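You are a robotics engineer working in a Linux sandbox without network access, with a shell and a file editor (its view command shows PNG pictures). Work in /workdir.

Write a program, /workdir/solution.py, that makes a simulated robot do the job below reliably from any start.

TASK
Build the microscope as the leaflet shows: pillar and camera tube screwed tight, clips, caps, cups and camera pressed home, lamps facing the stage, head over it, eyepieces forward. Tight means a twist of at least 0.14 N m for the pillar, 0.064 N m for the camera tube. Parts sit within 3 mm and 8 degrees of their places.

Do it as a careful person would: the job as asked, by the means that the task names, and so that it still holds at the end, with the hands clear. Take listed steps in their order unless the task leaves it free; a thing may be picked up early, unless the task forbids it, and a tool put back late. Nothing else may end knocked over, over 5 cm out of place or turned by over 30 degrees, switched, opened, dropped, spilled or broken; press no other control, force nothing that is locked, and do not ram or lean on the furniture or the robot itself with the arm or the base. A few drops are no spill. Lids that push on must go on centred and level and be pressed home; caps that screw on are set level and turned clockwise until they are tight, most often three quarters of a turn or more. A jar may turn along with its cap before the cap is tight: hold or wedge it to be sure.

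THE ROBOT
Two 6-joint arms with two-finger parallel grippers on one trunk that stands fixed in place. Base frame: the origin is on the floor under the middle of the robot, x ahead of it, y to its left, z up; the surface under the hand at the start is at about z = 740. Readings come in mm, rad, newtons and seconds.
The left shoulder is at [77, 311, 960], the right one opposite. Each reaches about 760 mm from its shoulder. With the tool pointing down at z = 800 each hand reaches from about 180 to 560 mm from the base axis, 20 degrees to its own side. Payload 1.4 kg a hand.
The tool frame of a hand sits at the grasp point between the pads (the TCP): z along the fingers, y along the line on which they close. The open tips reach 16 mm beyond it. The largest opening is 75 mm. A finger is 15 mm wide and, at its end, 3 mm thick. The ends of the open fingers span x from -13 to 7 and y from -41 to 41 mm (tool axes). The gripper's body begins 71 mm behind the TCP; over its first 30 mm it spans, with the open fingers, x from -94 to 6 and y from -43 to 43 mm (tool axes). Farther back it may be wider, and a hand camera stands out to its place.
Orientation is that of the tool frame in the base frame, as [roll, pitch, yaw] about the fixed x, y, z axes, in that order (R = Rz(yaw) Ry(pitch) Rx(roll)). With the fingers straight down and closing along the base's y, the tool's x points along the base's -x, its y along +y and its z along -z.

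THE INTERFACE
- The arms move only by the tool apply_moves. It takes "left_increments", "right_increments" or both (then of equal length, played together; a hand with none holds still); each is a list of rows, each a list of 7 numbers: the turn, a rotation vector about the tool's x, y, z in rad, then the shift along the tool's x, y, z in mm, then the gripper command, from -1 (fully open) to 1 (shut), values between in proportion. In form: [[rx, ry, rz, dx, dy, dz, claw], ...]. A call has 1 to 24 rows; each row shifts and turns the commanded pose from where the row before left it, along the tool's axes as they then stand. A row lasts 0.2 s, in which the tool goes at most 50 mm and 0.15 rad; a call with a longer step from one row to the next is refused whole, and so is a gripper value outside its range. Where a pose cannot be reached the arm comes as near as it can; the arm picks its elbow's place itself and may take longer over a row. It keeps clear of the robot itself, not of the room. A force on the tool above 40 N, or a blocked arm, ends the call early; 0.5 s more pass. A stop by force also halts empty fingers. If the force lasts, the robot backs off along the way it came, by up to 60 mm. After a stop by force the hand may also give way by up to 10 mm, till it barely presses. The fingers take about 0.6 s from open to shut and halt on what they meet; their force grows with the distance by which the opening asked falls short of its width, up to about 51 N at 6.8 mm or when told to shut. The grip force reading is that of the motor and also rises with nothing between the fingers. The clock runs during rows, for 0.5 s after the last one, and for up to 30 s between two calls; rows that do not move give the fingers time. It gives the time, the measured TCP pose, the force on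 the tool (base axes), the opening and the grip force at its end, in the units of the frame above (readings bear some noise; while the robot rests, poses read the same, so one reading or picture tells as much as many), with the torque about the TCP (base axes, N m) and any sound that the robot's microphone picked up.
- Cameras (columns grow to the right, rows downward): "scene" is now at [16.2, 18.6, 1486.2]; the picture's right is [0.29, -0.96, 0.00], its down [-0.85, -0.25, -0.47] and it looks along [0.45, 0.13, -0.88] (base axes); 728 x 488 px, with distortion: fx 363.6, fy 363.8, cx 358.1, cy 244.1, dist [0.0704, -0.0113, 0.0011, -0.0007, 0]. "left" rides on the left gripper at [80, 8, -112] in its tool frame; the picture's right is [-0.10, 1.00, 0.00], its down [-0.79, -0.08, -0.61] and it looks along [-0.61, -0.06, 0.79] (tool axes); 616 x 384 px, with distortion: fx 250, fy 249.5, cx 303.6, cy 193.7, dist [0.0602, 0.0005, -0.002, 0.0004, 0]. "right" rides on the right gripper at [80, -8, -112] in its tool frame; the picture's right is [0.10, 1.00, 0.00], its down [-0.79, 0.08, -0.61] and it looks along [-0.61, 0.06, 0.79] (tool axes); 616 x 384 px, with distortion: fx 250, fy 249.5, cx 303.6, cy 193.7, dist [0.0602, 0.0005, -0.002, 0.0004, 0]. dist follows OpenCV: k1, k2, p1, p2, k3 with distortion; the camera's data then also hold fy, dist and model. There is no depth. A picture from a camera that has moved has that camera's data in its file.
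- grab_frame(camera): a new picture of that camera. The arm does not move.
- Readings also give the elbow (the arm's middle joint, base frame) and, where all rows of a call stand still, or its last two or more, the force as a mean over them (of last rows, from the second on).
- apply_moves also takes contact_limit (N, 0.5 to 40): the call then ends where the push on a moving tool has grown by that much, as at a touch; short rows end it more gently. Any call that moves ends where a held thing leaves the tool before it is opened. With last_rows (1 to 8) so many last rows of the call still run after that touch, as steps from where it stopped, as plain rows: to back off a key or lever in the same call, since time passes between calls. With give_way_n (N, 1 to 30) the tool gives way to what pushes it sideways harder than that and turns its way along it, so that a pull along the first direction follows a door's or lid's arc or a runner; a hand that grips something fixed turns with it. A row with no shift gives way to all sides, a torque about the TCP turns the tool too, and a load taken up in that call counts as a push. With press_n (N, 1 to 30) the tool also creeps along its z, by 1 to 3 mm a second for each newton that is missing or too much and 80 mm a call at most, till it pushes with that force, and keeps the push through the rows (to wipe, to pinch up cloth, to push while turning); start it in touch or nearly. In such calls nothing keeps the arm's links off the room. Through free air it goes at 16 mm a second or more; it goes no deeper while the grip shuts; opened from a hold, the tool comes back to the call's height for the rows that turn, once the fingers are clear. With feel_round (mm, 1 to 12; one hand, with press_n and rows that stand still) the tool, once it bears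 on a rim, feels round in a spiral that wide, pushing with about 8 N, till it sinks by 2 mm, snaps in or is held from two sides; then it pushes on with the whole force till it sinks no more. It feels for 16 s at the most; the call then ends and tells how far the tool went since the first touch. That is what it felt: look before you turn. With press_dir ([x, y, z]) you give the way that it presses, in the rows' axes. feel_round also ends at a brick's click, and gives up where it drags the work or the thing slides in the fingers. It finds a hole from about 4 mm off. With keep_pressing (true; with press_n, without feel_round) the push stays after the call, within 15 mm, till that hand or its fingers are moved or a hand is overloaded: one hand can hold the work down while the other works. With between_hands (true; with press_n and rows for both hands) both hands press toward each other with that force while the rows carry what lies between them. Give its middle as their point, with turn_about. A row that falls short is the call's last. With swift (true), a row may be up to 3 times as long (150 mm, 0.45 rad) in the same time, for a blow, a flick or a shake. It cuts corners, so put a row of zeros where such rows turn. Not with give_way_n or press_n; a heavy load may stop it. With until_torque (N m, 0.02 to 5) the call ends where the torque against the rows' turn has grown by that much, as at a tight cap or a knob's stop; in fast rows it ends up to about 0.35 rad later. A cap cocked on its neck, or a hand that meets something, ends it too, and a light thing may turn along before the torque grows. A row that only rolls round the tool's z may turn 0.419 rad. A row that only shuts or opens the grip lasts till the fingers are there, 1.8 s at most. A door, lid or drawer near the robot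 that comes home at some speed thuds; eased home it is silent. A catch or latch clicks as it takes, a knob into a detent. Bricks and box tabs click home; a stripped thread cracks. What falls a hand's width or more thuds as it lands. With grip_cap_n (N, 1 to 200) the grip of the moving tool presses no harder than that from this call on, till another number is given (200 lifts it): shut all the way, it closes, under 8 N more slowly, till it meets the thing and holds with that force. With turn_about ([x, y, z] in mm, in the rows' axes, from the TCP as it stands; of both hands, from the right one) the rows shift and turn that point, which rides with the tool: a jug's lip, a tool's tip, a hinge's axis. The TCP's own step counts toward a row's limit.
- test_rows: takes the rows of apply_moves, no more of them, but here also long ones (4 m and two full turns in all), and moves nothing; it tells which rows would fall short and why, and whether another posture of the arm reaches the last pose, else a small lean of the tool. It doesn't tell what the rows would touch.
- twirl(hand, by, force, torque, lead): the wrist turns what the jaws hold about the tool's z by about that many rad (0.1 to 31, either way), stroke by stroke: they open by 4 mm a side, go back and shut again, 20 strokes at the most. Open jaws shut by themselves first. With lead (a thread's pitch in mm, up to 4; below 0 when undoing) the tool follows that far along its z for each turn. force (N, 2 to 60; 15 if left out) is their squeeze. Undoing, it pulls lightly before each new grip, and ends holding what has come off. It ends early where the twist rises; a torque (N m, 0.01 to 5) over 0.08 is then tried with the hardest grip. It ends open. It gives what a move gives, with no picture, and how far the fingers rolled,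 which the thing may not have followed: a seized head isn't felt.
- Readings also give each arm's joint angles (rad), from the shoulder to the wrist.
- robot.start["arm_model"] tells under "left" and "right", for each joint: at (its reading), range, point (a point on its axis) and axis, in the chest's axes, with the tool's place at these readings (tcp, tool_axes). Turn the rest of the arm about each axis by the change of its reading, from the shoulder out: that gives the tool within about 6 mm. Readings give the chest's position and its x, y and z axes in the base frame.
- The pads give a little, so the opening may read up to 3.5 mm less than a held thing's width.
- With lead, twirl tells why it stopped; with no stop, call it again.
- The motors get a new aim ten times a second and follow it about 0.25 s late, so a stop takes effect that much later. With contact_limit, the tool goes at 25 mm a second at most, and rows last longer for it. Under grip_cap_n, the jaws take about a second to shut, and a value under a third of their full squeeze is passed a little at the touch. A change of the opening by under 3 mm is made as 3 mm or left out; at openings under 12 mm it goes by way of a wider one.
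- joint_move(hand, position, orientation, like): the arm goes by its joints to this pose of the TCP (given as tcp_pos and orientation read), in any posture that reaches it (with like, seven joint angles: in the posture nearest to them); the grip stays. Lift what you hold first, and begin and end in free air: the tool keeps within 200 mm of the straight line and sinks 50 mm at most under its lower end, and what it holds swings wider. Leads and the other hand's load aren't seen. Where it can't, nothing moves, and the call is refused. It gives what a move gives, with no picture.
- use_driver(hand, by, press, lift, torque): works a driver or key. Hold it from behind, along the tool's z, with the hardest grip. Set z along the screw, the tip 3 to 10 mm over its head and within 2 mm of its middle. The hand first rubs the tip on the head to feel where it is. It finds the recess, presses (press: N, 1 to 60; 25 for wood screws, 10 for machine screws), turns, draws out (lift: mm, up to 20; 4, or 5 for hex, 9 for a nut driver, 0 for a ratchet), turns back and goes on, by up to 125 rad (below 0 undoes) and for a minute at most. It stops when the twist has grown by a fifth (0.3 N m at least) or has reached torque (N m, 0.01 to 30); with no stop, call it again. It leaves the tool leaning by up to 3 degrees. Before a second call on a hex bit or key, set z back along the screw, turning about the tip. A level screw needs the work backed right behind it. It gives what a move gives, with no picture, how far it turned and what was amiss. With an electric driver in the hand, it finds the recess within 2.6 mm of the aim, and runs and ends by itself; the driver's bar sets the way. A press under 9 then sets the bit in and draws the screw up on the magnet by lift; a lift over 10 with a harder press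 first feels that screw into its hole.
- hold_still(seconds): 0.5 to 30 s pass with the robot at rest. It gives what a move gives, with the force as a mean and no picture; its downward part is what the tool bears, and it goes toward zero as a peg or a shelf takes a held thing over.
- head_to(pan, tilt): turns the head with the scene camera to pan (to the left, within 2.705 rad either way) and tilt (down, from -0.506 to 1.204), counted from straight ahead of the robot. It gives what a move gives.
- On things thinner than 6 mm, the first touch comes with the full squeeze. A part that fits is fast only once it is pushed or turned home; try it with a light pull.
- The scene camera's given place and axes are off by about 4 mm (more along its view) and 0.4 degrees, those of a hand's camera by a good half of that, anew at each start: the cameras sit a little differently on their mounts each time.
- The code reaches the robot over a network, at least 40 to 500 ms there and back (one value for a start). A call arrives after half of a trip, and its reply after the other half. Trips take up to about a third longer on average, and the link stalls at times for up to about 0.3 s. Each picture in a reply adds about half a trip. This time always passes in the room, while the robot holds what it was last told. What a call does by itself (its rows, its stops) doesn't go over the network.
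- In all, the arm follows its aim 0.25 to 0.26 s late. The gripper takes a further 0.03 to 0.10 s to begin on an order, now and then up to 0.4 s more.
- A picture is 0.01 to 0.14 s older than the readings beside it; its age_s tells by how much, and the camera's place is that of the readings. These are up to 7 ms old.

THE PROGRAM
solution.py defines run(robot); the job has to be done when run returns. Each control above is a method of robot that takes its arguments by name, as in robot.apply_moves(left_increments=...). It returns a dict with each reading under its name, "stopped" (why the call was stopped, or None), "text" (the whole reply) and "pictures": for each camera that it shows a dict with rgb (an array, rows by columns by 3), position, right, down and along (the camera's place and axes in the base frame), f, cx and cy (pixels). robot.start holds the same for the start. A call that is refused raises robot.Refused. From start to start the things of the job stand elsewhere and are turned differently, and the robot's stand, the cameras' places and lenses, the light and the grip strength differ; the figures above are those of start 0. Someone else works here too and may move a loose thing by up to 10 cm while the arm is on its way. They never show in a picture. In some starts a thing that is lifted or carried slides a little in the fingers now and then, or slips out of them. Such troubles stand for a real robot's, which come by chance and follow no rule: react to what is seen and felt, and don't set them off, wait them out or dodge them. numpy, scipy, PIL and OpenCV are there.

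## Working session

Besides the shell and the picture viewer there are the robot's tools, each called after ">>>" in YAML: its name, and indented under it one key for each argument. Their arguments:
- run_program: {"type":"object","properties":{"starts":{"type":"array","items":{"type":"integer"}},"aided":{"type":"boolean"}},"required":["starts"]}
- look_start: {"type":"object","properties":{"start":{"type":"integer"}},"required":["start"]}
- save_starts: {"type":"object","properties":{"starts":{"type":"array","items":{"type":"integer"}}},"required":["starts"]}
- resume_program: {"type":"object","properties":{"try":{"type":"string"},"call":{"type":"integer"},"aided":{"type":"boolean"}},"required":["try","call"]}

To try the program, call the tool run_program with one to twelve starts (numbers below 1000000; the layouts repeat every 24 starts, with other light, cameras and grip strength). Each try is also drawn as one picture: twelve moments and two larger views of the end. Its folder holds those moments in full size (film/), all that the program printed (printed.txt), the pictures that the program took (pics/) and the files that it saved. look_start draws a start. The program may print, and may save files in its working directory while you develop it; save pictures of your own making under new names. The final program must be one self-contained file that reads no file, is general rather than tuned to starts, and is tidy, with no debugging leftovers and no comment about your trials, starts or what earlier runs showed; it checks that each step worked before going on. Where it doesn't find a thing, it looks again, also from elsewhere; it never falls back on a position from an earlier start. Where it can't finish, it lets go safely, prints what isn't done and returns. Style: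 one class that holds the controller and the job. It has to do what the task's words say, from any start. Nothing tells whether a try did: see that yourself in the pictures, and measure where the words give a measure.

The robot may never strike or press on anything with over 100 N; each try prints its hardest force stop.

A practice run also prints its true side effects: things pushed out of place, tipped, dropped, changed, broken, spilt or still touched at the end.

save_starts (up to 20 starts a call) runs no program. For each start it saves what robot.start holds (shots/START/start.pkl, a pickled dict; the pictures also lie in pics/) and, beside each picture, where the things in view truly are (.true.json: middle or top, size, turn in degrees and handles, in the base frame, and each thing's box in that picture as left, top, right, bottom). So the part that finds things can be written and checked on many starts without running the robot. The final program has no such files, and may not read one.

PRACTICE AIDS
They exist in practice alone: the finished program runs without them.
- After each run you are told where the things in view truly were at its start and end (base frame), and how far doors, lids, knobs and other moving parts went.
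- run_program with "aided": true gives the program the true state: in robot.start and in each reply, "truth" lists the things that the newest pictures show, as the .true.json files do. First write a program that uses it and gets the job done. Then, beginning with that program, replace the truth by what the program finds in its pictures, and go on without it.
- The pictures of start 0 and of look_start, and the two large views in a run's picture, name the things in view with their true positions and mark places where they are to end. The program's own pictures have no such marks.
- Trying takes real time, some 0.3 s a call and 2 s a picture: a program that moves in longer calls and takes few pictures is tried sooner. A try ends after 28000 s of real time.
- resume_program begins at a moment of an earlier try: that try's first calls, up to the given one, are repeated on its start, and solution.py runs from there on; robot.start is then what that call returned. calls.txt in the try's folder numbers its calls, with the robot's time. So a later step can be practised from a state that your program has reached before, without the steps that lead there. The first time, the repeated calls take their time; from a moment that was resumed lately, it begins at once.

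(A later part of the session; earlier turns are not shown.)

>>> run_program:
  starts: [120,145,123,124,126,127,128,133,136,137,138,139]
  aided: true

```text
start 120: the program ran to its end; ended at 1123 s after 580 calls; force stops 0; side effects: none; picture: runs/038_start120/film.png
truly, at the start (base frame, mm): microscope base middle [455.0, 130.0, 760.0], turned -91.0 degrees; blue filter middle [314.0, 537.0, 755.0], turned -90.0 degrees; stage plate middle [314.0, 457.0, 756.0], turned -90.0 degrees; spot lamp middle [461.0, 598.0, 748.0], turned 132.0 degrees; spot lamp middle [235.0, 143.0, 748.0], turned -15.0 degrees; spacer sleeve middle [605.0, 297.0, 775.0], turned -25.0 degrees; focus arm middle [490.0, 438.0, 763.0], turned -2.0 degrees; microscope head middle [485.0, -49.0, 809.0], turned 69.0 degrees; eyepiece middle [302.0, 34.0, 763.0], turned 71.0 degrees; eyepiece middle [384.0, -10.0, 763.0], turned -113.0 degrees; stage clip middle [406.0, 409.0, 745.0], turned 124.0 degrees; stage clip middle [226.0, 595.0, 745.0], turned 94.0 degrees; pillar middle [528.0, -152.0, 824.0], turned -92.0 degrees; pillar cap middle [332.0, -241.0, 748.0], turned 20.0 degrees; camera tube middle [488.0, -306.0, 755.0], turned -148.0 degrees; microscope camera middle [364.0, -180.0, 758.0], turned 8.0 degrees
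truly, at the end (base frame, mm): microscope base middle [455.0, 130.0, 760.0], turned -91.0 degrees; blue filter middle [314.0, 535.0, 755.0], turned -93.0 degrees; stage plate middle [426.0, 131.0, 761.0], turned -89.0 degrees; spot lamp middle [461.0, 598.0, 748.0], turned 132.0 degrees; spot lamp middle [234.0, 144.0, 748.0], turned -12.0 degrees; spacer sleeve middle [605.0, 297.0, 775.0], turned -25.0 degrees; focus arm middle [490.0, 438.0, 763.0], turned -2.0 degrees; microscope head middle [485.0, -49.0, 809.0], turned 69.0 degrees; eyepiece middle [302.0, 34.0, 763.0], turned 71.0 degrees; eyepiece middle [384.0, -10.0, 763.0], turned -113.0 degrees; stage clip middle [449.0, 152.0, 765.0], turned -90.0 degrees; stage clip middle [449.0, 109.0, 765.0], turned -93.0 degrees; pillar middle [528.0, -152.0, 824.0], turned -92.0 degrees; pillar cap middle [332.0, -241.0, 748.0], turned 20.0 degrees; camera tube middle [488.0, -306.0, 755.0], turned -148.0 degrees; microscope camera middle [364.0, -180.0, 758.0], turned 8.0 degrees
The microscope is built.

start 145: the program ran to its end; ended at 1449 s after 603 calls; force stops 0; side effects: none; picture: runs/038_start145/film.png
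truly, at the start (base frame, mm): microscope base middle [477.0, 32.0, 760.0], turned -86.0 degrees; blue filter middle [314.0, 437.0, 755.0], turned -90.0 degrees; stage plate middle [314.0, 357.0, 756.0], turned -90.0 degrees; spot lamp middle [406.0, 303.0, 749.0], turned -136.0 degrees; spot lamp middle [218.0, 173.0, 748.0], turned -2.0 degrees; spacer sleeve middle [581.0, 160.0, 775.0], turned 168.0 degrees; focus arm middle [528.0, 301.0, 763.0], turned -126.0 degrees; microscope head middle [500.0, -168.0, 811.0], turned -90.0 degrees; eyepiece middle [292.0, -184.0, 763.0], turned 124.0 degrees; eyepiece middle [290.0, 53.0, 763.0], turned -174.0 degrees; stage clip middle [501.0, 416.0, 745.0], turned -33.0 degrees; stage clip middle [365.0, 263.0, 750.0], turned -153.0 degrees; pillar middle [519.0, -268.0, 824.0], turned -90.0 degrees; pillar cap middle [379.0, -165.0, 748.0], turned -174.0 degrees; camera tube middle [307.0, -98.0, 755.0], turned 133.0 degrees; microscope camera middle [370.0, -222.0, 758.0], turned 128.0 degrees
truly, at the end (base frame, mm): microscope base middle [477.0, 32.0, 760.0], turned -86.0 degrees; blue filter middle [312.0, 436.0, 755.0], turned -91.0 degrees; stage plate middle [448.0, 29.0, 761.0], turned 148.0 degrees; spot lamp middle [405.0, 303.0, 749.0], turned -134.0 degrees; spot lamp middle [217.0, 173.0, 748.0], turned -2.0 degrees; focus arm middle [528.0, 301.0, 763.0], turned -126.0 degrees; microscope head middle [500.0, -168.0, 811.0], turned -90.0 degrees; eyepiece middle [292.0, -184.0, 763.0], turned 124.0 degrees; eyepiece middle [290.0, 53.0, 763.0], turned -174.0 degrees; stage clip middle [481.0, 25.0, 766.0], turned -151.0 degrees; stage clip middle [469.0, 54.0, 765.0], turned -86.0 degrees; pillar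 middle [519.0, -268.0, 824.0], turned -90.0 degrees; pillar cap middle [379.0, -165.0, 748.0], turned -174.0 degrees; camera tube middle [307.0, -98.0, 755.0], turned 133.0 degrees; microscope camera middle [370.0, -222.0, 758.0], turned 128.0 degrees; eye cup middle [434.0, -375.0, 747.0], turned 177.0 degrees

start 123: the program ran to its end; ended at 1429 s after 550 calls; force stops 0; side effects: ms clip1 is still touched; picture: runs/038_start123/film.png
truly, at the start (base frame, mm): microscope base middle [447.0, 42.0, 760.0], turned -95.0 degrees; blue filter middle [244.0, 420.0, 755.0], turned -90.0 degrees; stage plate middle [244.0, 340.0, 756.0], turned -90.0 degrees; spot lamp middle [390.0, 436.0, 748.0], turned -122.0 degrees; spot lamp middle [360.0, 532.0, 748.0], turned 126.0 degrees; spacer sleeve middle [401.0, 189.0, 775.0], turned -53.0 degrees; focus arm middle [563.0, 384.0, 763.0], turned 86.0 degrees; microscope head middle [496.0, -118.0, 807.0], turned -94.0 degrees; eyepiece middle [286.0, 103.0, 763.0], turned 55.0 degrees; eyepiece middle [338.0, -98.0, 763.0], turned -156.0 degrees; stage clip middle [301.0, 441.0, 750.0], turned 96.0 degrees; stage clip middle [209.0, 43.0, 745.0], turned 143.0 degrees; pillar middle [459.0, -255.0, 824.0], turned -90.0 degrees; pillar cap middle [334.0, -265.0, 748.0], turned 80.0 degrees; camera tube middle [268.0, -235.0, 755.0], turned -104.0 degrees; microscope camera middle [293.0, -328.0, 758.0], turned 115.0 degrees
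truly, at the end (base frame, mm): microscope base middle [447.0, 42.0, 760.0], turned -95.0 degrees; stage plate middle [417.0, 45.0, 761.0], turned 72.0 degrees; spot lamp middle [390.0, 436.0, 748.0], turned -122.0 degrees; spot lamp middle [360.0, 532.0, 748.0], turned 126.0 degrees; spacer sleeve middle [401.0, 189.0, 775.0], turned -53.0 degrees; focus arm middle [563.0, 384.0, 763.0], turned 86.0 degrees; microscope head middle [496.0, -118.0, 807.0], turned -94.0 degrees; eyepiece middle [286.0, 103.0, 763.0], turned 55.0 degrees; eyepiece middle [338.0, -98.0, 763.0], turned -156.0 degrees; stage clip middle [465.0, 84.0, 767.0], turned 131.0 degrees; stage clip middle [443.0, 65.0, 766.0], turned -97.0 degrees; pillar middle [459.0, -255.0, 824.0], turned -90.0 degrees; pillar cap middle [334.0, -265.0, 748.0], turned 80.0 degrees; camera tube middle [268.0, -235.0, 755.0], turned -104.0 degrees; microscope camera middle [293.0, -328.0, 758.0], turned 115.0 degrees; eye cup middle [386.0, -410.0, 747.0], turned -177.0 degrees

start 124: the program ran to its end; ended at 1510 s after 667 calls; force stops 1, the hardest at 40 N; side effects: ms rest small tipped; picture: runs/038_start124/film.png
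truly, at the start (base frame, mm): microscope base middle [657.0, 16.0, 760.0], turned -176.0 degrees; blue filter middle [398.0, 396.0, 755.0], turned -84.0 degrees; stage plate middle [407.0, 317.0, 756.0], turned -84.0 degrees; spot lamp middle [500.0, 449.0, 749.0], turned -65.0 degrees; spot lamp middle [512.0, 384.0, 748.0], turned 21.0 degrees; spacer sleeve middle [571.0, 209.0, 775.0], turned 117.0 degrees; focus arm middle [593.0, 331.0, 763.0], turned -87.0 degrees; microscope head middle [450.0, -294.0, 802.0], turned -122.0 degrees; eyepiece middle [336.0, 31.0, 763.0], turned -178.0 degrees; eyepiece middle [529.0, -53.0, 763.0], turned 104.0 degrees; stage clip middle [347.0, 263.0, 749.0], turned -129.0 degrees; stage clip middle [459.0, 225.0, 750.0], turned 74.0 degrees; pillar middle [643.0, -321.0, 824.0], turned -90.0 degrees; pillar cap middle [457.0, -400.0, 748.0], turned 24.0 degrees; camera tube middle [404.0, 30.0, 755.0], turned 106.0 degrees; microscope camera middle [504.0, 8.0, 758.0], turned -5.0 degrees
truly, at the end (base frame, mm): microscope base middle [657.0, 16.0, 760.0], turned -176.0 degrees; stage plate middle [655.0, 46.0, 761.0], turned -173.0 degrees; spot lamp middle [502.0, 450.0, 748.0], turned -55.0 degrees; spacer sleeve middle [579.0, 174.0, 756.0], turned -168.0 degrees; focus arm middle [593.0, 331.0, 763.0], turned -87.0 degrees; microscope head middle [388.0, -284.0, 772.0], turned -116.0 degrees; eyepiece middle [336.0, 31.0, 763.0], turned -178.0 degrees; eyepiece middle [529.0, -53.0, 763.0], turned 104.0 degrees; stage clip middle [676.0, 23.0, 766.0], turned -166.0 degrees; pillar middle [643.0, -321.0, 824.0], turned -90.0 degrees; pillar cap middle [457.0, -400.0, 748.0], turned 24.0 degrees; camera tube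 middle [404.0, 30.0, 755.0], turned 106.0 degrees; microscope camera middle [504.0, 8.0, 758.0], turned -5.0 degrees; eye cup middle [406.0, -158.0, 747.0], turned -4.0 degrees; eye cup middle [351.0, -416.0, 747.0], turned -61.0 degrees; grey parts board middle [817.0, 46.0, 804.0], turned 87.0 degrees

start 126: the program ran to its end; ended at 928 s after 430 calls; force stops 0; side effects: none; picture: runs/038_start126/film.png
truly, at the start (base frame, mm): microscope base middle [530.0, 34.0, 760.0], turned -87.0 degrees; blue filter middle [351.0, 464.0, 755.0], turned -89.0 degrees; stage plate middle [352.0, 384.0, 756.0], turned -89.0 degrees; spot lamp middle [293.0, 359.0, 753.0], turned -35.0 degrees; spot lamp middle [391.0, 325.0, 753.0], turned 31.0 degrees; spacer sleeve middle [491.0, 430.0, 775.0], turned -63.0 degrees; focus arm middle [595.0, 259.0, 763.0], turned -19.0 degrees; microscope head middle [738.0, -299.0, 772.0], turned 82.0 degrees; eyepiece middle [298.0, 131.0, 763.0], turned 10.0 degrees; eyepiece middle [375.0, 106.0, 763.0], turned 137.0 degrees; stage clip middle [314.0, 21.0, 745.0], turned 131.0 degrees; stage clip middle [394.0, 471.0, 750.0], turned 9.0 degrees; pillar middle [566.0, -295.0, 824.0], turned -99.0 degrees; pillar cap middle [454.0, -111.0, 748.0], turned 34.0 degrees; camera tube middle [374.0, -318.0, 755.0], turned 108.0 degrees; microscope camera middle [351.0, -110.0, 758.0], turned 165.0 degrees
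truly, at the end (base frame, mm): microscope base middle [530.0, 34.0, 760.0], turned -87.0 degrees; blue filter middle [351.0, 464.0, 755.0], turned -89.0 degrees; stage plate middle [501.0, 32.0, 761.0], turned 167.0 degrees; spot lamp middle [293.0, 359.0, 753.0], turned -35.0 degrees; spot lamp middle [391.0, 325.0, 753.0], turned 26.0 degrees; spacer sleeve middle [491.0, 430.0, 775.0], turned -63.0 degrees; focus arm middle [595.0, 259.0, 763.0], turned -19.0 degrees; microscope head middle [742.0, -301.0, 772.0], turned 86.0 degrees; eyepiece middle [298.0, 131.0, 763.0], turned 10.0 degrees; eyepiece middle [375.0, 106.0, 763.0], turned 137.0 degrees; stage clip middle [523.0, 56.0, 765.0], turned -86.0 degrees; stage clip middle [525.0, 12.0, 765.0], turned -86.0 degrees; pillar middle [565.0, -295.0, 824.0], turned -99.0 degrees; pillar cap middle [454.0, -111.0, 748.0], turned 34.0 degrees; camera tube middle [374.0, -318.0, 755.0], turned 108.0 degrees; microscope camera middle [351.0, -110.0, 758.0], turned 165.0 degrees
The microscope is built.

start 127: the program ran to its end; ended at 749 s after 398 calls; force stops 0; side effects: none; picture: runs/038_start127/film.png
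truly, at the start (base frame, mm): microscope base middle [488.0, -11.0, 760.0], turned -92.0 degrees; blue filter middle [364.0, 387.0, 755.0], turned -90.0 degrees; stage plate middle [364.0, 307.0, 756.0], turned -90.0 degrees; spot lamp middle [287.0, 174.0, 751.0], turned 68.0 degrees; spot lamp middle [318.0, 113.0, 748.0], turned 97.0 degrees; spacer sleeve middle [312.0, 472.0, 775.0], turned 138.0 degrees; focus arm middle [605.0, 235.0, 763.0], turned 44.0 degrees; microscope head middle [637.0, -248.0, 772.0], turned 27.0 degrees; eyepiece middle [534.0, 118.0, 763.0], turned 149.0 degrees; eyepiece middle [336.0, -474.0, 763.0], turned -11.0 degrees; stage clip middle [338.0, 236.0, 750.0], turned 33.0 degrees; stage clip middle [270.0, 289.0, 745.0], turned 92.0 degrees; pillar middle [547.0, -322.0, 824.0], turned -91.0 degrees; pillar cap middle [301.0, -248.0, 748.0], turned -12.0 degrees; camera tube middle [400.0, -183.0, 755.0], turned -161.0 degrees; microscope camera middle [348.0, -384.0, 758.0], turned -133.0 degrees
truly, at the end (base frame, mm): microscope base middle [489.0, -11.0, 760.0], turned -92.0 degrees; blue filter middle [364.0, 387.0, 755.0], turned -90.0 degrees; stage plate middle [458.0, -10.0, 761.0], turned 174.0 degrees; spot lamp middle [288.0, 174.0, 751.0], turned 68.0 degrees; spot lamp middle [318.0, 113.0, 748.0], turned 97.0 degrees; spacer sleeve middle [312.0, 472.0, 775.0], turned 138.0 degrees; focus arm middle [605.0, 235.0, 763.0], turned 44.0 degrees; microscope head middle [637.0, -248.0, 772.0], turned 27.0 degrees; eyepiece middle [534.0, 118.0, 763.0], turned 149.0 degrees; eyepiece middle [336.0, -474.0, 763.0], turned -11.0 degrees; stage clip middle [481.0, -33.0, 765.0], turned -91.0 degrees; stage clip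 middle [483.0, 12.0, 765.0], turned -93.0 degrees; pillar middle [547.0, -322.0, 824.0], turned -91.0 degrees; pillar cap middle [301.0, -248.0, 748.0], turned -12.0 degrees; camera tube middle [400.0, -183.0, 755.0], turned -161.0 degrees; microscope camera middle [348.0, -384.0, 758.0], turned -133.0 degrees
The microscope is built.

start 128: the program ran to its end; ended at 1395 s after 710 calls; force stops 0; side effects: ms clip1 is still touched; picture: runs/038_start128/film.png
truly, at the start (base frame, mm): microscope base middle [531.0, 135.0, 760.0], turned -88.0 degrees; blue filter middle [397.0, 552.0, 755.0], turned -89.0 degrees; stage plate middle [399.0, 472.0, 756.0], turned -89.0 degrees; spot lamp middle [321.0, 405.0, 751.0], turned 40.0 degrees; spot lamp middle [571.0, 284.0, 748.0], turned -81.0 degrees; spacer sleeve middle [521.0, 570.0, 775.0], turned 151.0 degrees; focus arm middle [711.0, 498.0, 763.0], turned 107.0 degrees; microscope head middle [812.0, -232.0, 802.0], turned 95.0 degrees; eyepiece middle [367.0, -182.0, 763.0], turned 166.0 degrees; eyepiece middle [455.0, -252.0, 763.0], turned -47.0 degrees; stage clip middle [488.0, 498.0, 745.0], turned 38.0 degrees; stage clip middle [322.0, 518.0, 748.0], turned -165.0 degrees; pillar cap middle [718.0, -132.0, 748.0], turned 89.0 degrees; camera tube middle [352.0, 103.0, 755.0], turned 127.0 degrees; microscope camera middle [435.0, -61.0, 758.0], turned -89.0 degrees; eye cup middle [361.0, 204.0, 747.0], turned 158.0 degrees
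truly, at the end (base frame, mm): microscope base middle [531.0, 135.0, 760.0], turned -88.0 degrees; blue filter middle [373.0, 244.0, 741.0], turned -117.0 degrees; stage plate middle [501.0, 134.0, 761.0], turned -180.0 degrees; spot lamp middle [322.0, 406.0, 751.0], turned 38.0 degrees; spot lamp middle [571.0, 284.0, 748.0], turned -81.0 degrees; focus arm middle [711.0, 498.0, 763.0], turned 107.0 degrees; microscope head middle [805.0, -233.0, 802.0], turned 94.0 degrees; eyepiece middle [367.0, -182.0, 763.0], turned 166.0 degrees; eyepiece middle [455.0, -252.0, 763.0], turned -47.0 degrees; stage clip middle [524.0, 156.0, 765.0], turned -86.0 degrees; stage clip middle [360.0, 169.0, 757.0], turned 37.0 degrees; pillar middle [572.0, -189.0, 824.0], turned -95.0 degrees; pillar cap middle [718.0, -132.0, 748.0], turned 89.0 degrees; camera tube middle [354.0, 106.0, 755.0], turned 37.0 degrees; microscope camera middle [435.0, -61.0, 758.0], turned -89.0 degrees; eye cup middle [335.0, 45.0, 747.0], turned 135.0 degrees

start 133: the program ran to its end; ended at 1542 s after 720 calls; force stops 0; side effects: none; picture: runs/038_start133/film.png
truly, at the start (base frame, mm): microscope base middle [598.0, 166.0, 760.0], turned 12.0 degrees; blue filter middle [348.0, 499.0, 755.0], turned -88.0 degrees; stage plate middle [351.0, 419.0, 756.0], turned -88.0 degrees; spot lamp middle [433.0, 241.0, 748.0], turned -178.0 degrees; spot lamp middle [286.0, 164.0, 748.0], turned 154.0 degrees; spacer sleeve middle [578.0, 574.0, 775.0], turned -99.0 degrees; focus arm middle [601.0, 453.0, 763.0], turned 100.0 degrees; microscope head middle [474.0, -204.0, 802.0], turned 89.0 degrees; eyepiece middle [329.0, -68.0, 763.0], turned 86.0 degrees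; eyepiece middle [432.0, 121.0, 763.0], turned 26.0 degrees; stage clip middle [471.0, 362.0, 745.0], turned 141.0 degrees; stage clip middle [464.0, 565.0, 745.0], turned -137.0 degrees; pillar middle [559.0, -155.0, 824.0], turned -90.0 degrees; pillar cap middle [375.0, 89.0, 748.0], turned 124.0 degrees; camera tube middle [625.0, -230.0, 755.0], turned 175.0 degrees; microscope camera middle [731.0, -164.0, 758.0], turned 161.0 degrees
truly, at the end (base frame, mm): microscope base middle [598.0, 166.0, 760.0], turned 12.0 degrees; blue filter middle [348.0, 499.0, 755.0], turned -88.0 degrees; stage plate middle [604.0, 136.0, 761.0], turned -63.0 degrees; spot lamp middle [433.0, 241.0, 748.0], turned -178.0 degrees; spot lamp middle [346.0, 166.0, 748.0], turned 121.0 degrees; spacer sleeve middle [578.0, 574.0, 775.0], turned -99.0 degrees; focus arm middle [601.0, 453.0, 763.0], turned 100.0 degrees; microscope head middle [474.0, -204.0, 802.0], turned 89.0 degrees; eyepiece middle [329.0, -68.0, 763.0], turned 86.0 degrees; eyepiece middle [432.0, 121.0, 763.0], turned 26.0 degrees; stage clip middle [579.0, 155.0, 765.0], turned 15.0 degrees; stage clip middle [620.0, 164.0, 765.0], turned 8.0 degrees; pillar middle [559.0, -155.0, 824.0], turned -90.0 degrees; pillar cap middle [375.0, 89.0, 748.0], turned 124.0 degrees; camera tube middle [625.0, -230.0, 755.0], turned 175.0 degrees; microscope camera middle [731.0, -164.0, 758.0], turned 161.0 degrees

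start 136: the program ran to its end; ended at 1453 s after 749 calls; force stops 0; side effects: none; picture: runs/038_start136/film.png
truly, at the start (base frame, mm): microscope base middle [539.0, 66.0, 760.0], turned -86.0 degrees; blue filter middle [454.0, 473.0, 755.0], turned -92.0 degrees; stage plate middle [450.0, 393.0, 756.0], turned -92.0 degrees; spot lamp middle [507.0, 503.0, 751.0], turned -123.0 degrees; spot lamp middle [610.0, 516.0, 748.0], turned 167.0 degrees; spacer sleeve middle [614.0, 459.0, 775.0], turned -40.0 degrees; focus arm middle [627.0, 220.0, 763.0], turned -93.0 degrees; microscope head middle [745.0, -190.0, 782.0], turned -136.0 degrees; eyepiece middle [418.0, -112.0, 763.0], turned -21.0 degrees; eyepiece middle [516.0, -378.0, 763.0], turned -91.0 degrees; stage clip middle [421.0, 323.0, 750.0], turned -121.0 degrees; stage clip middle [444.0, 513.0, 748.0], turned 53.0 degrees; pillar middle [629.0, -249.0, 824.0], turned -91.0 degrees; pillar cap middle [516.0, -433.0, 748.0], turned 121.0 degrees; camera tube middle [369.0, -248.0, 755.0], turned -172.0 degrees; microscope camera middle [374.0, -9.0, 758.0], turned 10.0 degrees
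truly, at the end (base frame, mm): microscope base middle [539.0, 66.0, 760.0], turned -86.0 degrees; blue filter middle [333.0, -94.0, 741.0], turned 152.0 degrees; stage plate middle [509.0, 63.0, 761.0], turned -168.0 degrees; spot lamp middle [508.0, 505.0, 751.0], turned -122.0 degrees; spot lamp middle [610.0, 516.0, 748.0], turned 167.0 degrees; spacer sleeve middle [614.0, 459.0, 775.0], turned -40.0 degrees; focus arm middle [627.0, 220.0, 763.0], turned -93.0 degrees; microscope head middle [828.0, -292.0, 789.0], turned -178.0 degrees; eyepiece middle [418.0, -112.0, 763.0], turned -21.0 degrees; eyepiece middle [516.0, -378.0, 763.0], turned -91.0 degrees; stage clip middle [531.0, 88.0, 765.0], turned -87.0 degrees; stage clip middle [535.0, 44.0, 765.0], turned -87.0 degrees; pillar middle [629.0, -249.0, 824.0], turned -94.0 degrees; pillar cap middle [516.0, -433.0, 748.0], turned 121.0 degrees; camera tube middle [369.0, -248.0, 755.0], turned -172.0 degrees; microscope camera middle [374.0, -9.0, 758.0], turned 10.0 degrees
The microscope is built.

start 137: the program ran to its end; ended at 1511 s after 768 calls; force stops 0; side effects: none; picture: runs/038_start137/film.png
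truly, at the start (base frame, mm): microscope base middle [498.0, 157.0, 760.0], turned -90.0 degrees; blue filter middle [372.0, 527.0, 755.0], turned -87.0 degrees; stage plate middle [376.0, 447.0, 756.0], turned -87.0 degrees; spot lamp middle [391.0, 300.0, 753.0], turned 178.0 degrees; spot lamp middle [340.0, 617.0, 748.0], turned -57.0 degrees; spacer sleeve middle [541.0, 570.0, 775.0], turned -96.0 degrees; focus arm middle [629.0, 364.0, 763.0], turned 166.0 degrees; microscope head middle [409.0, -5.0, 802.0], turned 74.0 degrees; eyepiece middle [401.0, -184.0, 763.0], turned -155.0 degrees; eyepiece middle [346.0, -232.0, 763.0], turned 32.0 degrees; stage clip middle [623.0, 607.0, 745.0], turned 17.0 degrees; stage clip middle [335.0, 167.0, 745.0], turned 49.0 degrees; pillar middle [558.0, -134.0, 824.0], turned -89.0 degrees; pillar cap middle [684.0, -165.0, 748.0], turned -152.0 degrees; camera tube middle [380.0, -121.0, 755.0], turned 16.0 degrees; eye cup middle [357.0, -320.0, 747.0], turned -108.0 degrees
truly, at the end (base frame, mm): microscope base middle [498.0, 157.0, 760.0], turned -90.0 degrees; blue filter middle [288.0, 86.0, 741.0], turned 117.0 degrees; stage plate middle [468.0, 156.0, 761.0], turned 172.0 degrees; spot lamp middle [391.0, 300.0, 753.0], turned 178.0 degrees; spot lamp middle [518.0, 298.0, 748.0], turned -89.0 degrees; spacer sleeve middle [289.0, -154.0, 775.0], turned 148.0 degrees; focus arm middle [629.0, 364.0, 763.0], turned 166.0 degrees; microscope head middle [409.0, -5.0, 802.0], turned 74.0 degrees; eyepiece middle [401.0, -184.0, 763.0], turned -155.0 degrees; eyepiece middle [346.0, -232.0, 763.0], turned 32.0 degrees; stage clip middle [501.0, 150.0, 766.0], turned -156.0 degrees; stage clip middle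 [492.0, 179.0, 765.0], turned -89.0 degrees; pillar middle [558.0, -134.0, 824.0], turned -89.0 degrees; pillar cap middle [684.0, -165.0, 748.0], turned -152.0 degrees; camera tube middle [380.0, -121.0, 755.0], turned 16.0 degrees; microscope camera middle [536.0, -236.0, 758.0], turned 23.0 degrees

start 138: the program ran to its end; ended at 861 s after 459 calls; force stops 0; side effects: none; picture: runs/038_start138/film.png
truly, at the start (base frame, mm): microscope base middle [538.0, 134.0, 760.0], turned -88.0 degrees; blue filter middle [382.0, 575.0, 755.0], turned -92.0 degrees; stage plate middle [379.0, 495.0, 756.0], turned -92.0 degrees; spot lamp middle [317.0, -12.0, 748.0], turned -38.0 degrees; spot lamp middle [521.0, 459.0, 748.0], turned -118.0 degrees; spacer sleeve middle [565.0, 560.0, 775.0], turned -60.0 degrees; focus arm middle [651.0, 471.0, 763.0], turned 85.0 degrees; microscope head middle [461.0, -145.0, 807.0], turned 108.0 degrees; eyepiece middle [462.0, -308.0, 763.0], turned -169.0 degrees; eyepiece middle [410.0, -271.0, 763.0], turned -166.0 degrees; stage clip middle [445.0, 425.0, 749.0], turned -54.0 degrees; stage clip middle [296.0, 262.0, 745.0], turned -87.0 degrees; pillar middle [542.0, -173.0, 824.0], turned -79.0 degrees; pillar cap middle [664.0, -61.0, 748.0], turned 87.0 degrees; camera tube middle [505.0, 317.0, 755.0], turned 139.0 degrees; microscope camera middle [328.0, -177.0, 758.0], turned -35.0 degrees
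truly, at the end (base frame, mm): microscope base middle [538.0, 134.0, 760.0], turned -88.0 degrees; blue filter middle [382.0, 575.0, 755.0], turned -92.0 degrees; stage plate middle [509.0, 133.0, 761.0], turned 176.0 degrees; spot lamp middle [317.0, -12.0, 748.0], turned -38.0 degrees; spot lamp middle [521.0, 459.0, 748.0], turned -118.0 degrees; spacer sleeve middle [565.0, 560.0, 775.0], turned -60.0 degrees; focus arm middle [651.0, 471.0, 763.0], turned 85.0 degrees; microscope head middle [461.0, -145.0, 807.0], turned 108.0 degrees; eyepiece middle [462.0, -308.0, 763.0], turned -169.0 degrees; eyepiece middle [410.0, -271.0, 763.0], turned -166.0 degrees; stage clip middle [531.0, 156.0, 765.0], turned -86.0 degrees; stage clip middle [533.0, 113.0, 765.0], turned -89.0 degrees; pillar middle [542.0, -173.0, 824.0], turned -79.0 degrees; pillar cap middle [664.0, -61.0, 748.0], turned 87.0 degrees; camera tube middle [505.0, 317.0, 755.0], turned 139.0 degrees; microscope camera middle [328.0, -177.0, 758.0], turned -35.0 degrees
The microscope is built.

start 139: the program ran to its end; ended at 1156 s after 561 calls; force stops 0; side effects: none; picture: runs/038_start139/film.png
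truly, at the start (base frame, mm): microscope base middle [444.0, 136.0, 760.0], turned -92.0 degrees; blue filter middle [400.0, 562.0, 755.0], turned -91.0 degrees; stage plate middle [399.0, 482.0, 756.0], turned -91.0 degrees; spot lamp middle [584.0, 164.0, 748.0], turned 9.0 degrees; spot lamp middle [294.0, 26.0, 748.0], turned 1.0 degrees; spacer sleeve middle [659.0, 513.0, 775.0], turned -43.0 degrees; focus arm middle [595.0, 400.0, 763.0], turned 71.0 degrees; microscope head middle [689.0, -83.0, 772.0], turned 55.0 degrees; eyepiece middle [289.0, 209.0, 763.0], turned -81.0 degrees; eyepiece middle [318.0, -93.0, 763.0], turned -98.0 degrees; stage clip middle [551.0, 586.0, 745.0], turned 67.0 degrees; stage clip middle [273.0, 64.0, 745.0], turned -135.0 degrees; pillar middle [562.0, -153.0, 824.0], turned -91.0 degrees; pillar cap middle [474.0, -315.0, 748.0], turned 71.0 degrees; camera tube middle [386.0, -143.0, 755.0], turned -7.0 degrees; microscope camera middle [401.0, -312.0, 758.0], turned 114.0 degrees
truly, at the end (base frame, mm): microscope base middle [444.0, 136.0, 760.0], turned -92.0 degrees; blue filter middle [400.0, 562.0, 755.0], turned -91.0 degrees; stage plate middle [414.0, 137.0, 761.0], turned -168.0 degrees; spot lamp middle [584.0, 164.0, 748.0], turned 9.0 degrees; spot lamp middle [282.0, 33.0, 748.0], turned -84.0 degrees; spacer sleeve middle [659.0, 513.0, 775.0], turned -43.0 degrees; focus arm middle [595.0, 400.0, 763.0], turned 71.0 degrees; microscope head middle [689.0, -83.0, 772.0], turned 55.0 degrees; eyepiece middle [289.0, 209.0, 763.0], turned -81.0 degrees; eyepiece middle [318.0, -93.0, 763.0], turned -98.0 degrees; stage clip middle [437.0, 114.0, 765.0], turned -91.0 degrees; stage clip middle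 [439.0, 158.0, 765.0], turned -92.0 degrees; pillar middle [562.0, -153.0, 824.0], turned -91.0 degrees; pillar cap middle [474.0, -315.0, 748.0], turned 71.0 degrees; camera tube middle [386.0, -143.0, 755.0], turned -7.0 degrees; microscope camera middle [401.0, -312.0, 758.0], turned 114.0 degrees
The microscope is built.
```

```bash
cd /workdir; python dev/story.py 038 | cut -c1-260 | head -150
```

```text
038_start120 plat:163 clip:261 {257 clip could not be laid down flat} clip:153 {444 clip is not in grip} 
038_start123 plat:163 {95 plate has been moved} [['212', 'clip does not sit in its place', 1], ['238', 'clip has been moved', 2], ['308', 'left arm cannot reach', 1], ['320', 'R: clip has been moved', 1], ['467', 'clip has been moved', 1], ['550', 'POP', 1]]
038_start124 plat:199 {169 left arm stopped: stopped in row 4 (left hand): force on tool passed i} [['264', 'something is in way of clip', 2], ['323', 'R: wide tray has been moved', 1], ['328', '(wide tray LOST)', 1], ['372', '(wide tray LOST)', 1], ['391', 'T
038_start126 plat:158 clip:129 clip:140 
038_start127 plat:164 clip:113 clip:118 
038_start128 plat:232 {103 (clip[16. -1. -7.]); 114 lift stopped in row 4 (right hand): arm was blocked; 118 relift stopped in row 9 (right hand): arm was blocked; 120 down stopped in row 11 (right hand): arm was blocked} clip:431 {293 something is in way of c
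038_start133 plat:168 clip:210 clip:132 [['694', 'lamp does not go in', 1]]
038_start136 plat:202 clip:87 clip:457 {342 clip is not in grip; 490 right arm stopped: stopped in row 7 (right hand): arm was blocked; 505 R: clip could not be laid down flat; 559 clip could not be laid down flat} 
038_start137 plat:188 {79 (cup[-51. 291.  -0.])} clip:111 [['346', 'clip is not in grip', 1], ['376', 'clip has been moved', 2], ['590', 'clip does not sit in its place', 1], ['616', '(clip[-92. 470. -18.])', 1], ['653', 'lamp could not be laid down flat', 1],
038_start138 plat:204 clip:129 clip:123 
038_start139 plat:176 clip:157 clip:225 {388 right arm stopped: stopped in row 1 (right hand): held thing left tool; 417 lamp has been moved} 
038_start145 plat:132 clip:150 {255 POP} [['344', 'clip does not sit in its place', 1], ['373', '(clip LOST)', 1], ['431', '(clip LOST)', 1], ['488', '(clip LOST)', 1], ['543', '(clip LOST)', 1], ['543', 'clip is not found', 1], ['600', '(clip LOST)', 1], ['60
```

```bash
cd /workdir; sed -n 262,425p src/m_job.py
```

```text
        return hand, tool, top

    def nudge(self, part, seat):
        """Strokes a disc toward its recess from four sides: the plate by its edge, the sunken filter by its face."""
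        belief, (hand, tool, top), home = self.belief, self.touch(part, seat), self.home(seat)
        inside, (x, y, _) = apply(inverse(tool), top), self.offset(part, seat)
        tips = apply(tool, np.vstack([CORNERS + 3 * Y, CORNERS - 3 * Y])) - top
        tool = shifted(tool, apply(home, min(TOPS[part.kind][0], seat.entry) * Z) - top)
        self.slide(hand, shifted(belief.pose(hand), 7 * Z))
        for way in spin(2, (round(2 * math.atan2(y, x) / math.pi) + np.arange(4)) * math.pi / 2) @ X @ home[:3, :3].T:
            edge = part.shape.high[0] - (tips[tips[:, 2] < 4] @ way).min()
            start, end = (edge + 11, edge - 1.5) if part.kind == "plate" else (3, -3)
            self.slide(hand, shifted(tool, start * way + 10 * Z), 15)
            path = [shifted(tool, far * way) for far in (start, start, start, *np.linspace(start, end, 5), end, end)]
            path = [shifted(path[0], 7 * Z), shifted(path[0], 3 * Z), *path]
            forces = -np.outer([0, 0, 0, 0, 0, 1, 2, 2, 2, 2, 2, 2], way) - np.outer([0, 0, 1, 2, 2, 2, 2, 2, 2, 2, 2, 2], Z)
            self.bear(hand, path, apply(belief.pose(hand), inside), forces)
            self.note("nudged", (difference(belief.pose(hand), path[-1])[:3] @ way, difference(belief.pose(hand), path[-1])[2]))
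            self.slide(hand, shifted(path[-1], 3 * way + 10 * Z), 15)
        self.withdraw(hand, 25 * Z, 25 * unit(Z - belief.pose(hand)[:3, 2]))
        return hand

    def bed(self, part, seat):
        """Gets a disc to lie flat, since it may have come to lie on the rim of its recess."""
        for leeway in (1, 1.3, 1.6):
            hand = self.nudge(part, seat)
            self.seat_down(part, seat, 0)
            self.confirm(part, seat, hand)
            if part.kind == "plate" and self.vantage(hand, self.belief.pose(part)[:3, 3], 140, (18, 32)) is not None:
                self.look(hand, part)
            self.note("bedded", self.offset(part, seat), angle(part.pose[:3, 2], Z) / DEG, self.spy_on(part))
            seat.fast = np.linalg.norm(self.offset(part, seat)) < 1.2 * leeway and angle(part.pose[:3, 2], Z) < 1.7 * DEG * leeway
            if seat.fast:
                return self.seat_down(part, seat, 0)
        raise Trouble(f"the {part.kind} does not lie flat in its recess")

    def lean_on(self, seat, hand, tool, point):
        """Presses a seated part home with a hand that is to bear on this point of it at this pose."""
        axis = self.home(seat)[:3, 2]

        def push(forces):
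            self.bear(hand, [tool] * len(forces), point, -np.outer(forces, axis))
            self.note("leaned", max(forces), difference(self.belief.pose(hand), tool), np.array(self.reply[hand + "_wrist_force"]))
            return difference(self.belief.pose(hand), tool)[:3] @ axis + 3

        push([1, 2, 3])
        self.press(seat, push)

    def stamp(self, part, seat):
        """Presses a part that sits loosely on its seat home with the fingertips."""
        self.snapped = False
        axis, (hand, tool, top) = self.home(seat)[:3, 2], self.touch(part, seat)
        self.lean_on(seat, hand, tool, top)
        self.withdraw(hand, 30 * axis, 30 * unit(axis - self.belief.pose(hand)[:3, 2]))
        self.seat_down(part, seat, 0 if seat.fast else self.offset(part, seat)[2])
        self.confirm(part, seat, hand)
        if not seat.fast:
            raise Trouble(f"the {part.kind} has not snapped in")

    def seat_down(self, part, seat, height):
        """From now on a part rides with its seat's bearer, this far from home; all that bears it may have swivelled."""
        pose = seat.pose @ frame(height * Z, spin(2, self.yaw(part, seat, 1) * (part.kind not in ROUND)))
        part.holder, part.seat, seat.part = seat.parent, seat, part
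        rise = 0.4 if seat.fast else 0.7 if height == 0 else 1.5
        aside, lean = (1.2, 2) if seat.drop and not seat.fast else (0.4, seat.lean)
        self.belief.pin(part, pose, doubt((aside, aside, rise), (lean, lean, 3 * (part.kind not in ROUND))))
        self.unsettle(seat.parent, 1.5)

    def unsettle(self, part, degrees, yaw=0.0):
        """Allows that a seated part has turned about its axis by about this angle, and those that bear it a little."""
        if part.kind in SWIVELS:
            part.pose, span = about_z(part.pose, yaw), self.belief.span(part)
            self.belief.covariance[span, span] += doubt(0.15, (0.3 * part.seat.lean, 0.3 * part.seat.lean, degrees))
        if part.seat:
            self.unsettle(part.seat.parent, min(degrees, 2))

    def confirm(self, part, seat, hand):
        """Sees how a part sits in its seat. If it has slid off or fallen, it counts as loose again."""
        belief, sights, axes = self.belief, [], both(self.home(seat))
        perched, swivels, slender = seat.entry < 12 and not seat.fast, part.kind in SWIVELS, part.kind in ("clip", "lamp")
        aside, lean = (1, 3) if perched else (0.4, seat.lean)
        guesses = [(axes @ doubt((aside, aside, 4), (lean, lean, 10 * swivels)) @ axes.T, 0.12)] + [(doubt((5, 5, 8), 15), 0.2)] * perched
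        while True:
            self.look(hand, seat.parent, but=part)
            part.sure = not slender or self.bearing(part)
            share = self.fit(part)
            if share is not None and share < (0.35 if part.kind == "clip" else 0.55):
                turned_off = swivels and not slender and self.retrace(part)
                if turned_off or (not seat.fast and (part.sure or sights) and self.refit(part, guesses)):
                    share = self.fit(part)
            *aside, height = self.offset(part, seat)
            tilt = angle(part.pose[:3, 2], seat.pose[:3, 2])
            self.note("confirm", part.kind, share, self.offset(part, seat), "tilt", tilt / DEG, "yaw", self.yaw(part, seat) / DEG)
            gone = (share or 0) < 0.4 and perched and lacks(belief, hand, self.view.picture, part)
            if gone or (perched and (math.hypot(*aside) > 3.5 or tilt > 10 * DEG)):
                belief.hand_over(part, None)
                seat.part, part.seat, part.turns = None, None, 0.0
                if gone:
                    self.lose(part)
                raise Trouble(f"the {part.kind} does not sit in its place")
            if height < -1.5:
                self.seat_down(part, seat, 0)
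            if (part.sure and ((share or 0) > 0.4 or part.kind == "clip")) or len(sights) == 2:
                return
            sights.append(self.vantage(hand, apply(belief.pose(part), part.shape.middle), 160, (25 + 15 * slender, 70), sights))
            if sights[-1] is None:
                return

    def bring(self, part, seat):
        """Takes a loose part to its seat, by way of the table where the grip has to change, and puts it in."""
        belief = self.belief
        for _ in range(7):
            cost, legs = plan(belief, part, seat_stops(belief, part, seat))
            self.note("plan", part.kind, cost, [(leg.hand, np.degrees(angle((leg.goal @ leg.grip)[:3, 2], -Z))) for leg in legs])
            near, close, upon = neighbours(belief, part)
            hemmed = near if not legs else close if len(belief.failed) > 1 or not np.allclose(legs[0].take, legs[0].grip) else []
            if self.make_room(part, upon) or self.present(part, seat, min(cost - 3, 12)) or self.make_room(part, hemmed):
                continue
            if not legs:
                self.lose(part)
                part.clues = []
                raise Trouble(f"no hand reaches the {part.kind} and its seat")
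            leg = legs[0]
            self.pick_up(part, leg)
            _, stop, goal = best_goal(belief, part, seat_stops(belief, part, seat) if leg.end.seated else [leg.end])
            if stop is None:
                belief.failed.append(leg.goal @ leg.grip)
                self.put_aside(part)
            elif stop.seated:
                break
            else:
                self.set_down(part, goal)
        else:
            raise Trouble(f"the {part.kind} cannot be taken the right way")
        self.finish(part, seat, self.enter(part, seat, rotvec(inverse(self.home(seat)) @ goal)[2]))

    def finish(self, part, seat, yaw):
        """Takes a held part that has entered its seat as far in as it goes, and leaves it there. A clip stays loose for now."""
        hand, height, pressed = part.holder, 1.5 * (seat.fit == "press"), seat.fit == "press" and part.kind != "clip"
        with contextlib.suppress(Trouble):
            self.park(OTHER[hand])
            if pressed:
                self.press(seat, lambda forces: self.push(part, seat, forces))
            elif seat.fit:
                height = height or SCREWS[part.kind].turns * SCREWS[part.kind].lead
                self.push(part, seat, [4, 4, 2, 0])
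            elif not seat.drop:
                height = self.lower(part, seat, yaw)
        if pressed and not self.snapped:
            if not self.is_in(part, seat, [hand]):
                raise Trouble(f"the {part.kind} has slid off its seat")
            self.push(part, seat, [2, 0])
        self.seat_down(part, seat, 0 if seat.fast or (seat.fit is None and height < 2.5) else height)
        self.let_go(hand, 7)
        seat.fast = seat.fit == "press" and self.snapped
        self.confirm(part, seat, hand)

    # ------------------------------------------------------------ turning parts in their seats

    def take_to_turn(self, part, turns, squeeze=None):
        """Grips a seated part for turning it and its bearer by these angles. Gives the leg and the share of them that it can do."""
        found = best_stroke(self.belief, part, np.array(turns))
        if found is None:
            raise Trouble(f"no hand can turn the {part.kind}")
```

```bash
cd /workdir; cat dev/f.sh; dev/f.sh 038 123 160 245; echo ------; dev/f.sh 038 145 130 346
```

```text
#!/bin/bash
# f.sh RUN START A B : log excerpt
awk -v a=$3 -v b=$4 '{n=($1=="SOUND"||$1=="STOP"||$1=="REACH")?$2:$1} n>=a && n<=b' /workdir/runs/$1_start$2/log.txt | cut -c1-${W:-170} | sed 's/heard: //; s/  */ /g'
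160 confirm plate 0.87 [ 0.2 -0.4 0.1] tilt 0.09 yaw 0.00 ~[0. 0. 0.] t0/0 y-95.0 z760.0
163 bedded [ 0.2 -0.5 -0.3] 0.33 ~[-0.3 -0.6 -0.6] t0/0 y72.0 z761.0
163 == DONE plate 
163 == SAVED plate clock 443 cpu 77 real 679
163 plan clip 7.54 ((left 60.00))
166 review scene (0.62)
167 review left (0.81) ~[-3.7 1.8 -0.9] t92/90 y96.0 z750.0
171 review left (0.75) ~[-3.8 1.6 -0.9] t92/90 y96.0 z750.0
183 grasp clip [-0.1 0.0 -1.2|-0.2 0.8 0.0] 9.60 10.80
185 review left (0.82) ~[-4.2 1.4 -0. ] t93/90 y95.0 z772.0
185 held 0.82 9.60
189 review left (None 0.86) ~[-0.8 -0.2 -0.5] t0/3 y-170.0 z789.0
189 held None 9.40
194 MOVED clip 0.41 0.42 [-1.6 -0.2 -6.1|3.5 -14.6 13.3] ~[0. 0. 0.] t0/0 y-95.0 z760.0
194 watch (0.55 0.56) (0.83 0.83) [-2.2 3. 7.5] ~[-3.9 -1.4 -7.2] t12/3 y-170.0 z779.0
199 poised [0. 0.] [0.3 -0.3 0.8|0.1 -0.6 0.1]
200 dipped 8.30 [-1.1 -2.1 4.2]
201 push 3 [-1.4 -2.6 1. ] [-0.9 -0.2 4.4]
203 watch (0.26 0.27) (0.85 0.83) [-0.6 -3.1 1.2] ~[-4.8 -1.5 -6.9] t1/10 y-171.0 z773.0
206 push 4 [-0.4 -2.3 1. ] [ 0.4 -0.8 0.8]
209 confirm clip 0.43 [-0.4 -0.3 2.3] tilt 2.39 yaw -60.66 ~[0. 0. 0.] t0/0 y-95.0 z760.0
212 blade -2.41 12.98 -82.00 -21.36 ~[-12.9 -4.7 0.6] t2/90 y109.0 z767.0
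212 confirm clip 0.21 [-0.4 -0.3 2.3] tilt 2.39 yaw -80.69
212 TROUBLE the clip does not sit in its place
214 SEARCH False (clip)
224 find clip 1.15 1.14 False True
224 find clip 0.95 1.14 True True
233 find clip 1.15 1.00 False False
233 find clip 0.95 1.00 True False
233 SEARCHED () MB 299
233 == SAVED search clock 609 cpu 105 real 901
233 plan clip 11.64 ((left 2.45) (left 44.98))
237 review scene (0.71)
238 review left (0.42) ~[-0.8 1. -0.8] t90/90 y109.0 z767.0
238 TROUBLE the clip has been moved
240 SEARCH False (clip)
------
132 bedded [-0.3 -0.4 -0.3] 0.90 ~[-1.3 0.9 -0.5] t1/0 y148.0 z761.0
132 == DONE plate 
132 == SAVED plate clock 333 cpu 87 real 608
132 plan clip 6.16 ((left 59.99))
136 review scene (0.69)
137 review left (0.76) ~[-1.4 2.1 -1.8] t92/90 y-153.0 z750.0
140 review left (0.76) ~[-1.4 2. -1.8] t92/90 y-153.0 z750.0
151 grasp clip [-2.2 0.3 -1.2|0.3 0.4 0.2] 9.60 10.80
153 MOVED clip 0.48 0.63 [0.8 -2.8 2.3|-8.0 6.1 1.1]
153 MOVED wide tray 0.37 0.42 [-0.7 -0.4 2.1|0.1 0.2 -0.9]
153 review left (0.73) ~[-1.9 0.2 -6.6] t96/83 y12.0 z781.0
153 held 0.73 9.60
156 review scene (0.42)
157 review left (0.74) ~[-3.2 -0.8 -7.2] t89/77 y-68.0 z772.0
157 held 0.74 9.60
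159 down [-5.7 1.7 -1.9|0.7 1.1 -0.3]
162 review left (0.76) ~[-2.4 0.2 -0.7] t90/90 y148.0 z745.0
162 plan clip 8.87 ((left 44.99))
166 review scene (0.72)
167 review left (0.66) ~[-2.3 0.6 -1. ] t90/90 y148.0 z745.0
169 review left (0.66) ~[-2.3 0.5 -1. ] t91/90 y148.0 z745.0
186 grasp clip [-0.1 0.5 -0.8|0.1 -0.0 -0.1] 9.60 10.80
188 review left (0.78) ~[-1.9 0.6 0.3] t91/90 y142.0 z767.0
188 held 0.78 9.60
192 review left (0.16 0.74) ~[-0.2 -0.1 0.7] t0/1 y65.0 z784.0
192 held 0.16 9.60
197 watch (0.24 0.48) (0.82 0.84) [-0.2 0.5 13.4] ~[-0.3 0.7 0.1] t1/1 y65.0 z778.0
201 poised [0. 0.] [-0.3 0.5 -1.2|-0.3 0.2 -0.1]
203 dipped 8.30 [ 0.3 -1.1 5.5]
204 push 3 [-0.4 -0.6 2.2] [2.4 0.5 4. ]
206 watch (0.24 0.28) (0.83 0.80) [-0.7 -0.4 1.7] ~[-0.1 0.2 0.2] t1/0 y65.0 z766.0
209 push 4 [-0.9 0.2 0.8] [-0.2 0.8 2.3]
212 blade 19.54 20.34 152.00 1.88 ~[-0.8 -0.4 0.2] t0/0 y65.0 z766.0
212 confirm clip 0.45 [-0.7 0.1 -2.1] tilt 0.78 yaw 153.83
212 stroke clip left [-153.8 0. ] 1.00 15.00 [-0. 0. 9.5]
216 review scene (0.70)
217 review left (0.26) ~[-0.4 0.3 -1.3] t0/0 y65.0 z766.0
219 review left (0.18) ~[-0.4 0.3 -1.3] t0/0 y65.0 z766.0
226 grasp clip [-0.0 -0.1 0.1|0.6 -0.2 -0.1] 9.60 10.80
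228 swivel [-152.9 0. ] [-152.7 0. ] -0.06
230 blade 11.60 12.20 2.00 1.74 ~[-1.3 -0.8 -1.1] t0/1 y-86.0 z766.0
231 leaned 3 [-0.2 -0.1 -0.8|-0.1 -0.1 -0.1] [-0.1 -0.2 4.2]
232 leaned 6.00 [-0.1 0.1 -1.0|-0.1 -0.1 0.0] [-2.5 1.5 7.7]
233 leaned 9.00 [-0.4 -0.1 -1.2|-0.1 -0.0 -0.0] [ 0.5 -0.6 8. ]
234 leaned 12.00 [-0.5 0.3 -1.9|0.0 0.1 0.0] [-2.5 1.8 9.9]
 SOUND 235 snap snap
235 leaned 15.00 [-0.7 0.5 -2.9|0.1 0.1 0.0] [-2.9 0.6 10.3]
236 leaned 4 [-0.4 0.5 -1.8|0.1 0.0 0.0] [ 5.1 -1.8 2.9]
239 blade 7.00 14.17 -16.00 -16.90 ~[-0.3 -0.9 -0.3] t0/0 y-86.0 z765.0
239 confirm clip 0.40 [-0. 0. 0.] tilt 0.00 yaw -15.42
239 stroke clip left [15.4 0. ] 1.00 14.98 [ 0. -0. 9.5]
242 review scene (0.66)
243 review left (0.38) ~[ 0. 4.6 -0.3] t0/0 y-86.0 z765.0
245 review left (0.37) ~[ 0. 4.6 -0.3] t0/0 y-86.0 z765.0
250 grasp clip [-0.7 -0.7 0.1|-0.1 0.3 0.0] 9.60 10.80
 SOUND 255 pop pop
255 swivel [18.3 0. ] [18.1 0. ] 0.03
257 blade 5.66 19.20 22.00 22.19 ~[-2.4 5.4 -3.3] t0/0 y-68.0 z768.0
260 blade 16.71 16.71 20.00 -0.90 ~[-0.8 -0.4 0.2] t0/0 y-67.0 z766.0
260 confirm clip 0.62 [-0.2 0.1 1.2] tilt 0.31 yaw 18.28
260 stroke clip left [-18.3 0. ] 1.00 15.28 [ 0. -0. 9.5]
263 review scene (0.76)
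264 review left (0.65) ~[-1.1 0.4 -0.3] t1/0 y-67.0 z766.0
266 review left (0.67) ~[-1. 0.4 -0.5] t1/0 y-67.0 z766.0
271 grasp clip [0.0 0.2 -0.8|0.7 0.4 -0.1] 9.60 10.80
272 swivel [-18.6 0. ] [-18.4 0. ] -0.05
274 blade 12.20 13.30 2.00 1.79 ~[-1.3 0.6 -0.5] t1/1 y-86.0 z766.0
275 leaned 3 [0.1 -0.4 0.3|-0.1 -0.1 -0.0] [ 2.4 -2.3 4.2]
276 leaned 6.00 [-0.3 -0.8 -0.0|-0.1 -0.1 -0.1] [ 1.7 -0.4 7.3]
277 leaned 9.00 [-0.2 -0.8 -1.2|-0.1 -0.0 -0.1] [ 0.8 -1.1 10.3]
 SOUND 278 snap snap
278 leaned 12.00 [-0.5 -0.3 -1.6|-0.0 0.0 -0.2] [ 1.4 -0.4 9.6]
279 leaned 4 [-0.4 0.3 -1.4|0.1 0.1 0.0] [-1.9 0.5 1.1]
282 blade 10.90 12.45 2.00 2.59 ~[-0.4 -0.4 -0.3] t0/0 y-86.0 z765.0
282 confirm clip 0.59 [-0.3 0.1 -0.1] tilt 0.29 yaw -0.36
282 == DONE clip 
282 == SAVED clip clock 586 cpu 124 real 963
282 plan clip 14.30 ((left 5.05) (left 59.99))
286 review scene (0.62)
287 review left (0.73) ~[-0.9 2.8 -2.1] t91/90 y-33.0 z745.0
291 review left (0.74) ~[-0.8 2.9 -2.2] t91/90 y-33.0 z745.0
300 grasp clip [0.7 0.0 0.1|0.1 -0.2 0.0] 0.00 1.00
302 review left (0.56) ~[-1.1 4. 0.1] t90/89 y-25.0 z764.0
302 held 0.56 0.00
306 review scene (0.65)
307 review left (0.65) ~[-0.9 -1.2 -0.5] t90/90 y-51.0 z767.0
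307 held 0.65 0.00
309 down [-2.1 2.3 0.1|0.4 0.5 0.2]
312 review left (0.74) ~[-0.8 -1.5 -0.6] t90/90 y-29.0 z745.0
312 plan clip 8.37 ((left 59.99))
315 review scene (None)
316 review left (0.77) ~[-1. -1.3 -0.6] t91/90 y-29.0 z745.0
318 review left (0.81) ~[-1. -1.3 -0.6] t91/90 y-29.0 z745.0
326 grasp clip [0.1 1.3 -2.0|0.4 0.3 -0.3] 9.60 10.80
328 MOVED clip 0.17 0.71 [1.9 2.6 4.4|-6.9 -13.6 -0.0]
328 review left (0.78) ~[-1.6 -0.6 2.5] t92/91 y164.0 z768.0
328 held 0.78 9.60
332 review left (None 0.85) ~[-2.9 -0.7 -0.5] t0/2 y-154.0 z785.0
332 held None 9.60
334 watch (0.24) (0.84) [-1.1 0.2 16.3] ~[-3.6 -1.3 -0.1] t0/2 y-154.0 z781.0
337 poised [0. 0.] [0.0 -0.2 1.1|0.1 -0.6 -0.0]
338 dipped 8.30 [-1.1 -0.6 4. ]
339 push 3 [ 0.2 -0.7 0.4] [ 0.1 -0.4 2.9]
340 watch (0.80) (0.77) [ 0.1 -1.3 0.2] ~[-3.6 -1.6 -0.9] t2/2 y-154.0 z766.0
341 push 4 [ 0. -1.3 0.3] [-1.8 3.9 3.2]
344 confirm clip 0.00 [0. 0. 1.5] tilt 0.00 yaw -60.44 ~[0. 0. 0.] t0/0 y-86.0 z760.0
344 TROUBLE the clip does not sit in its place
```

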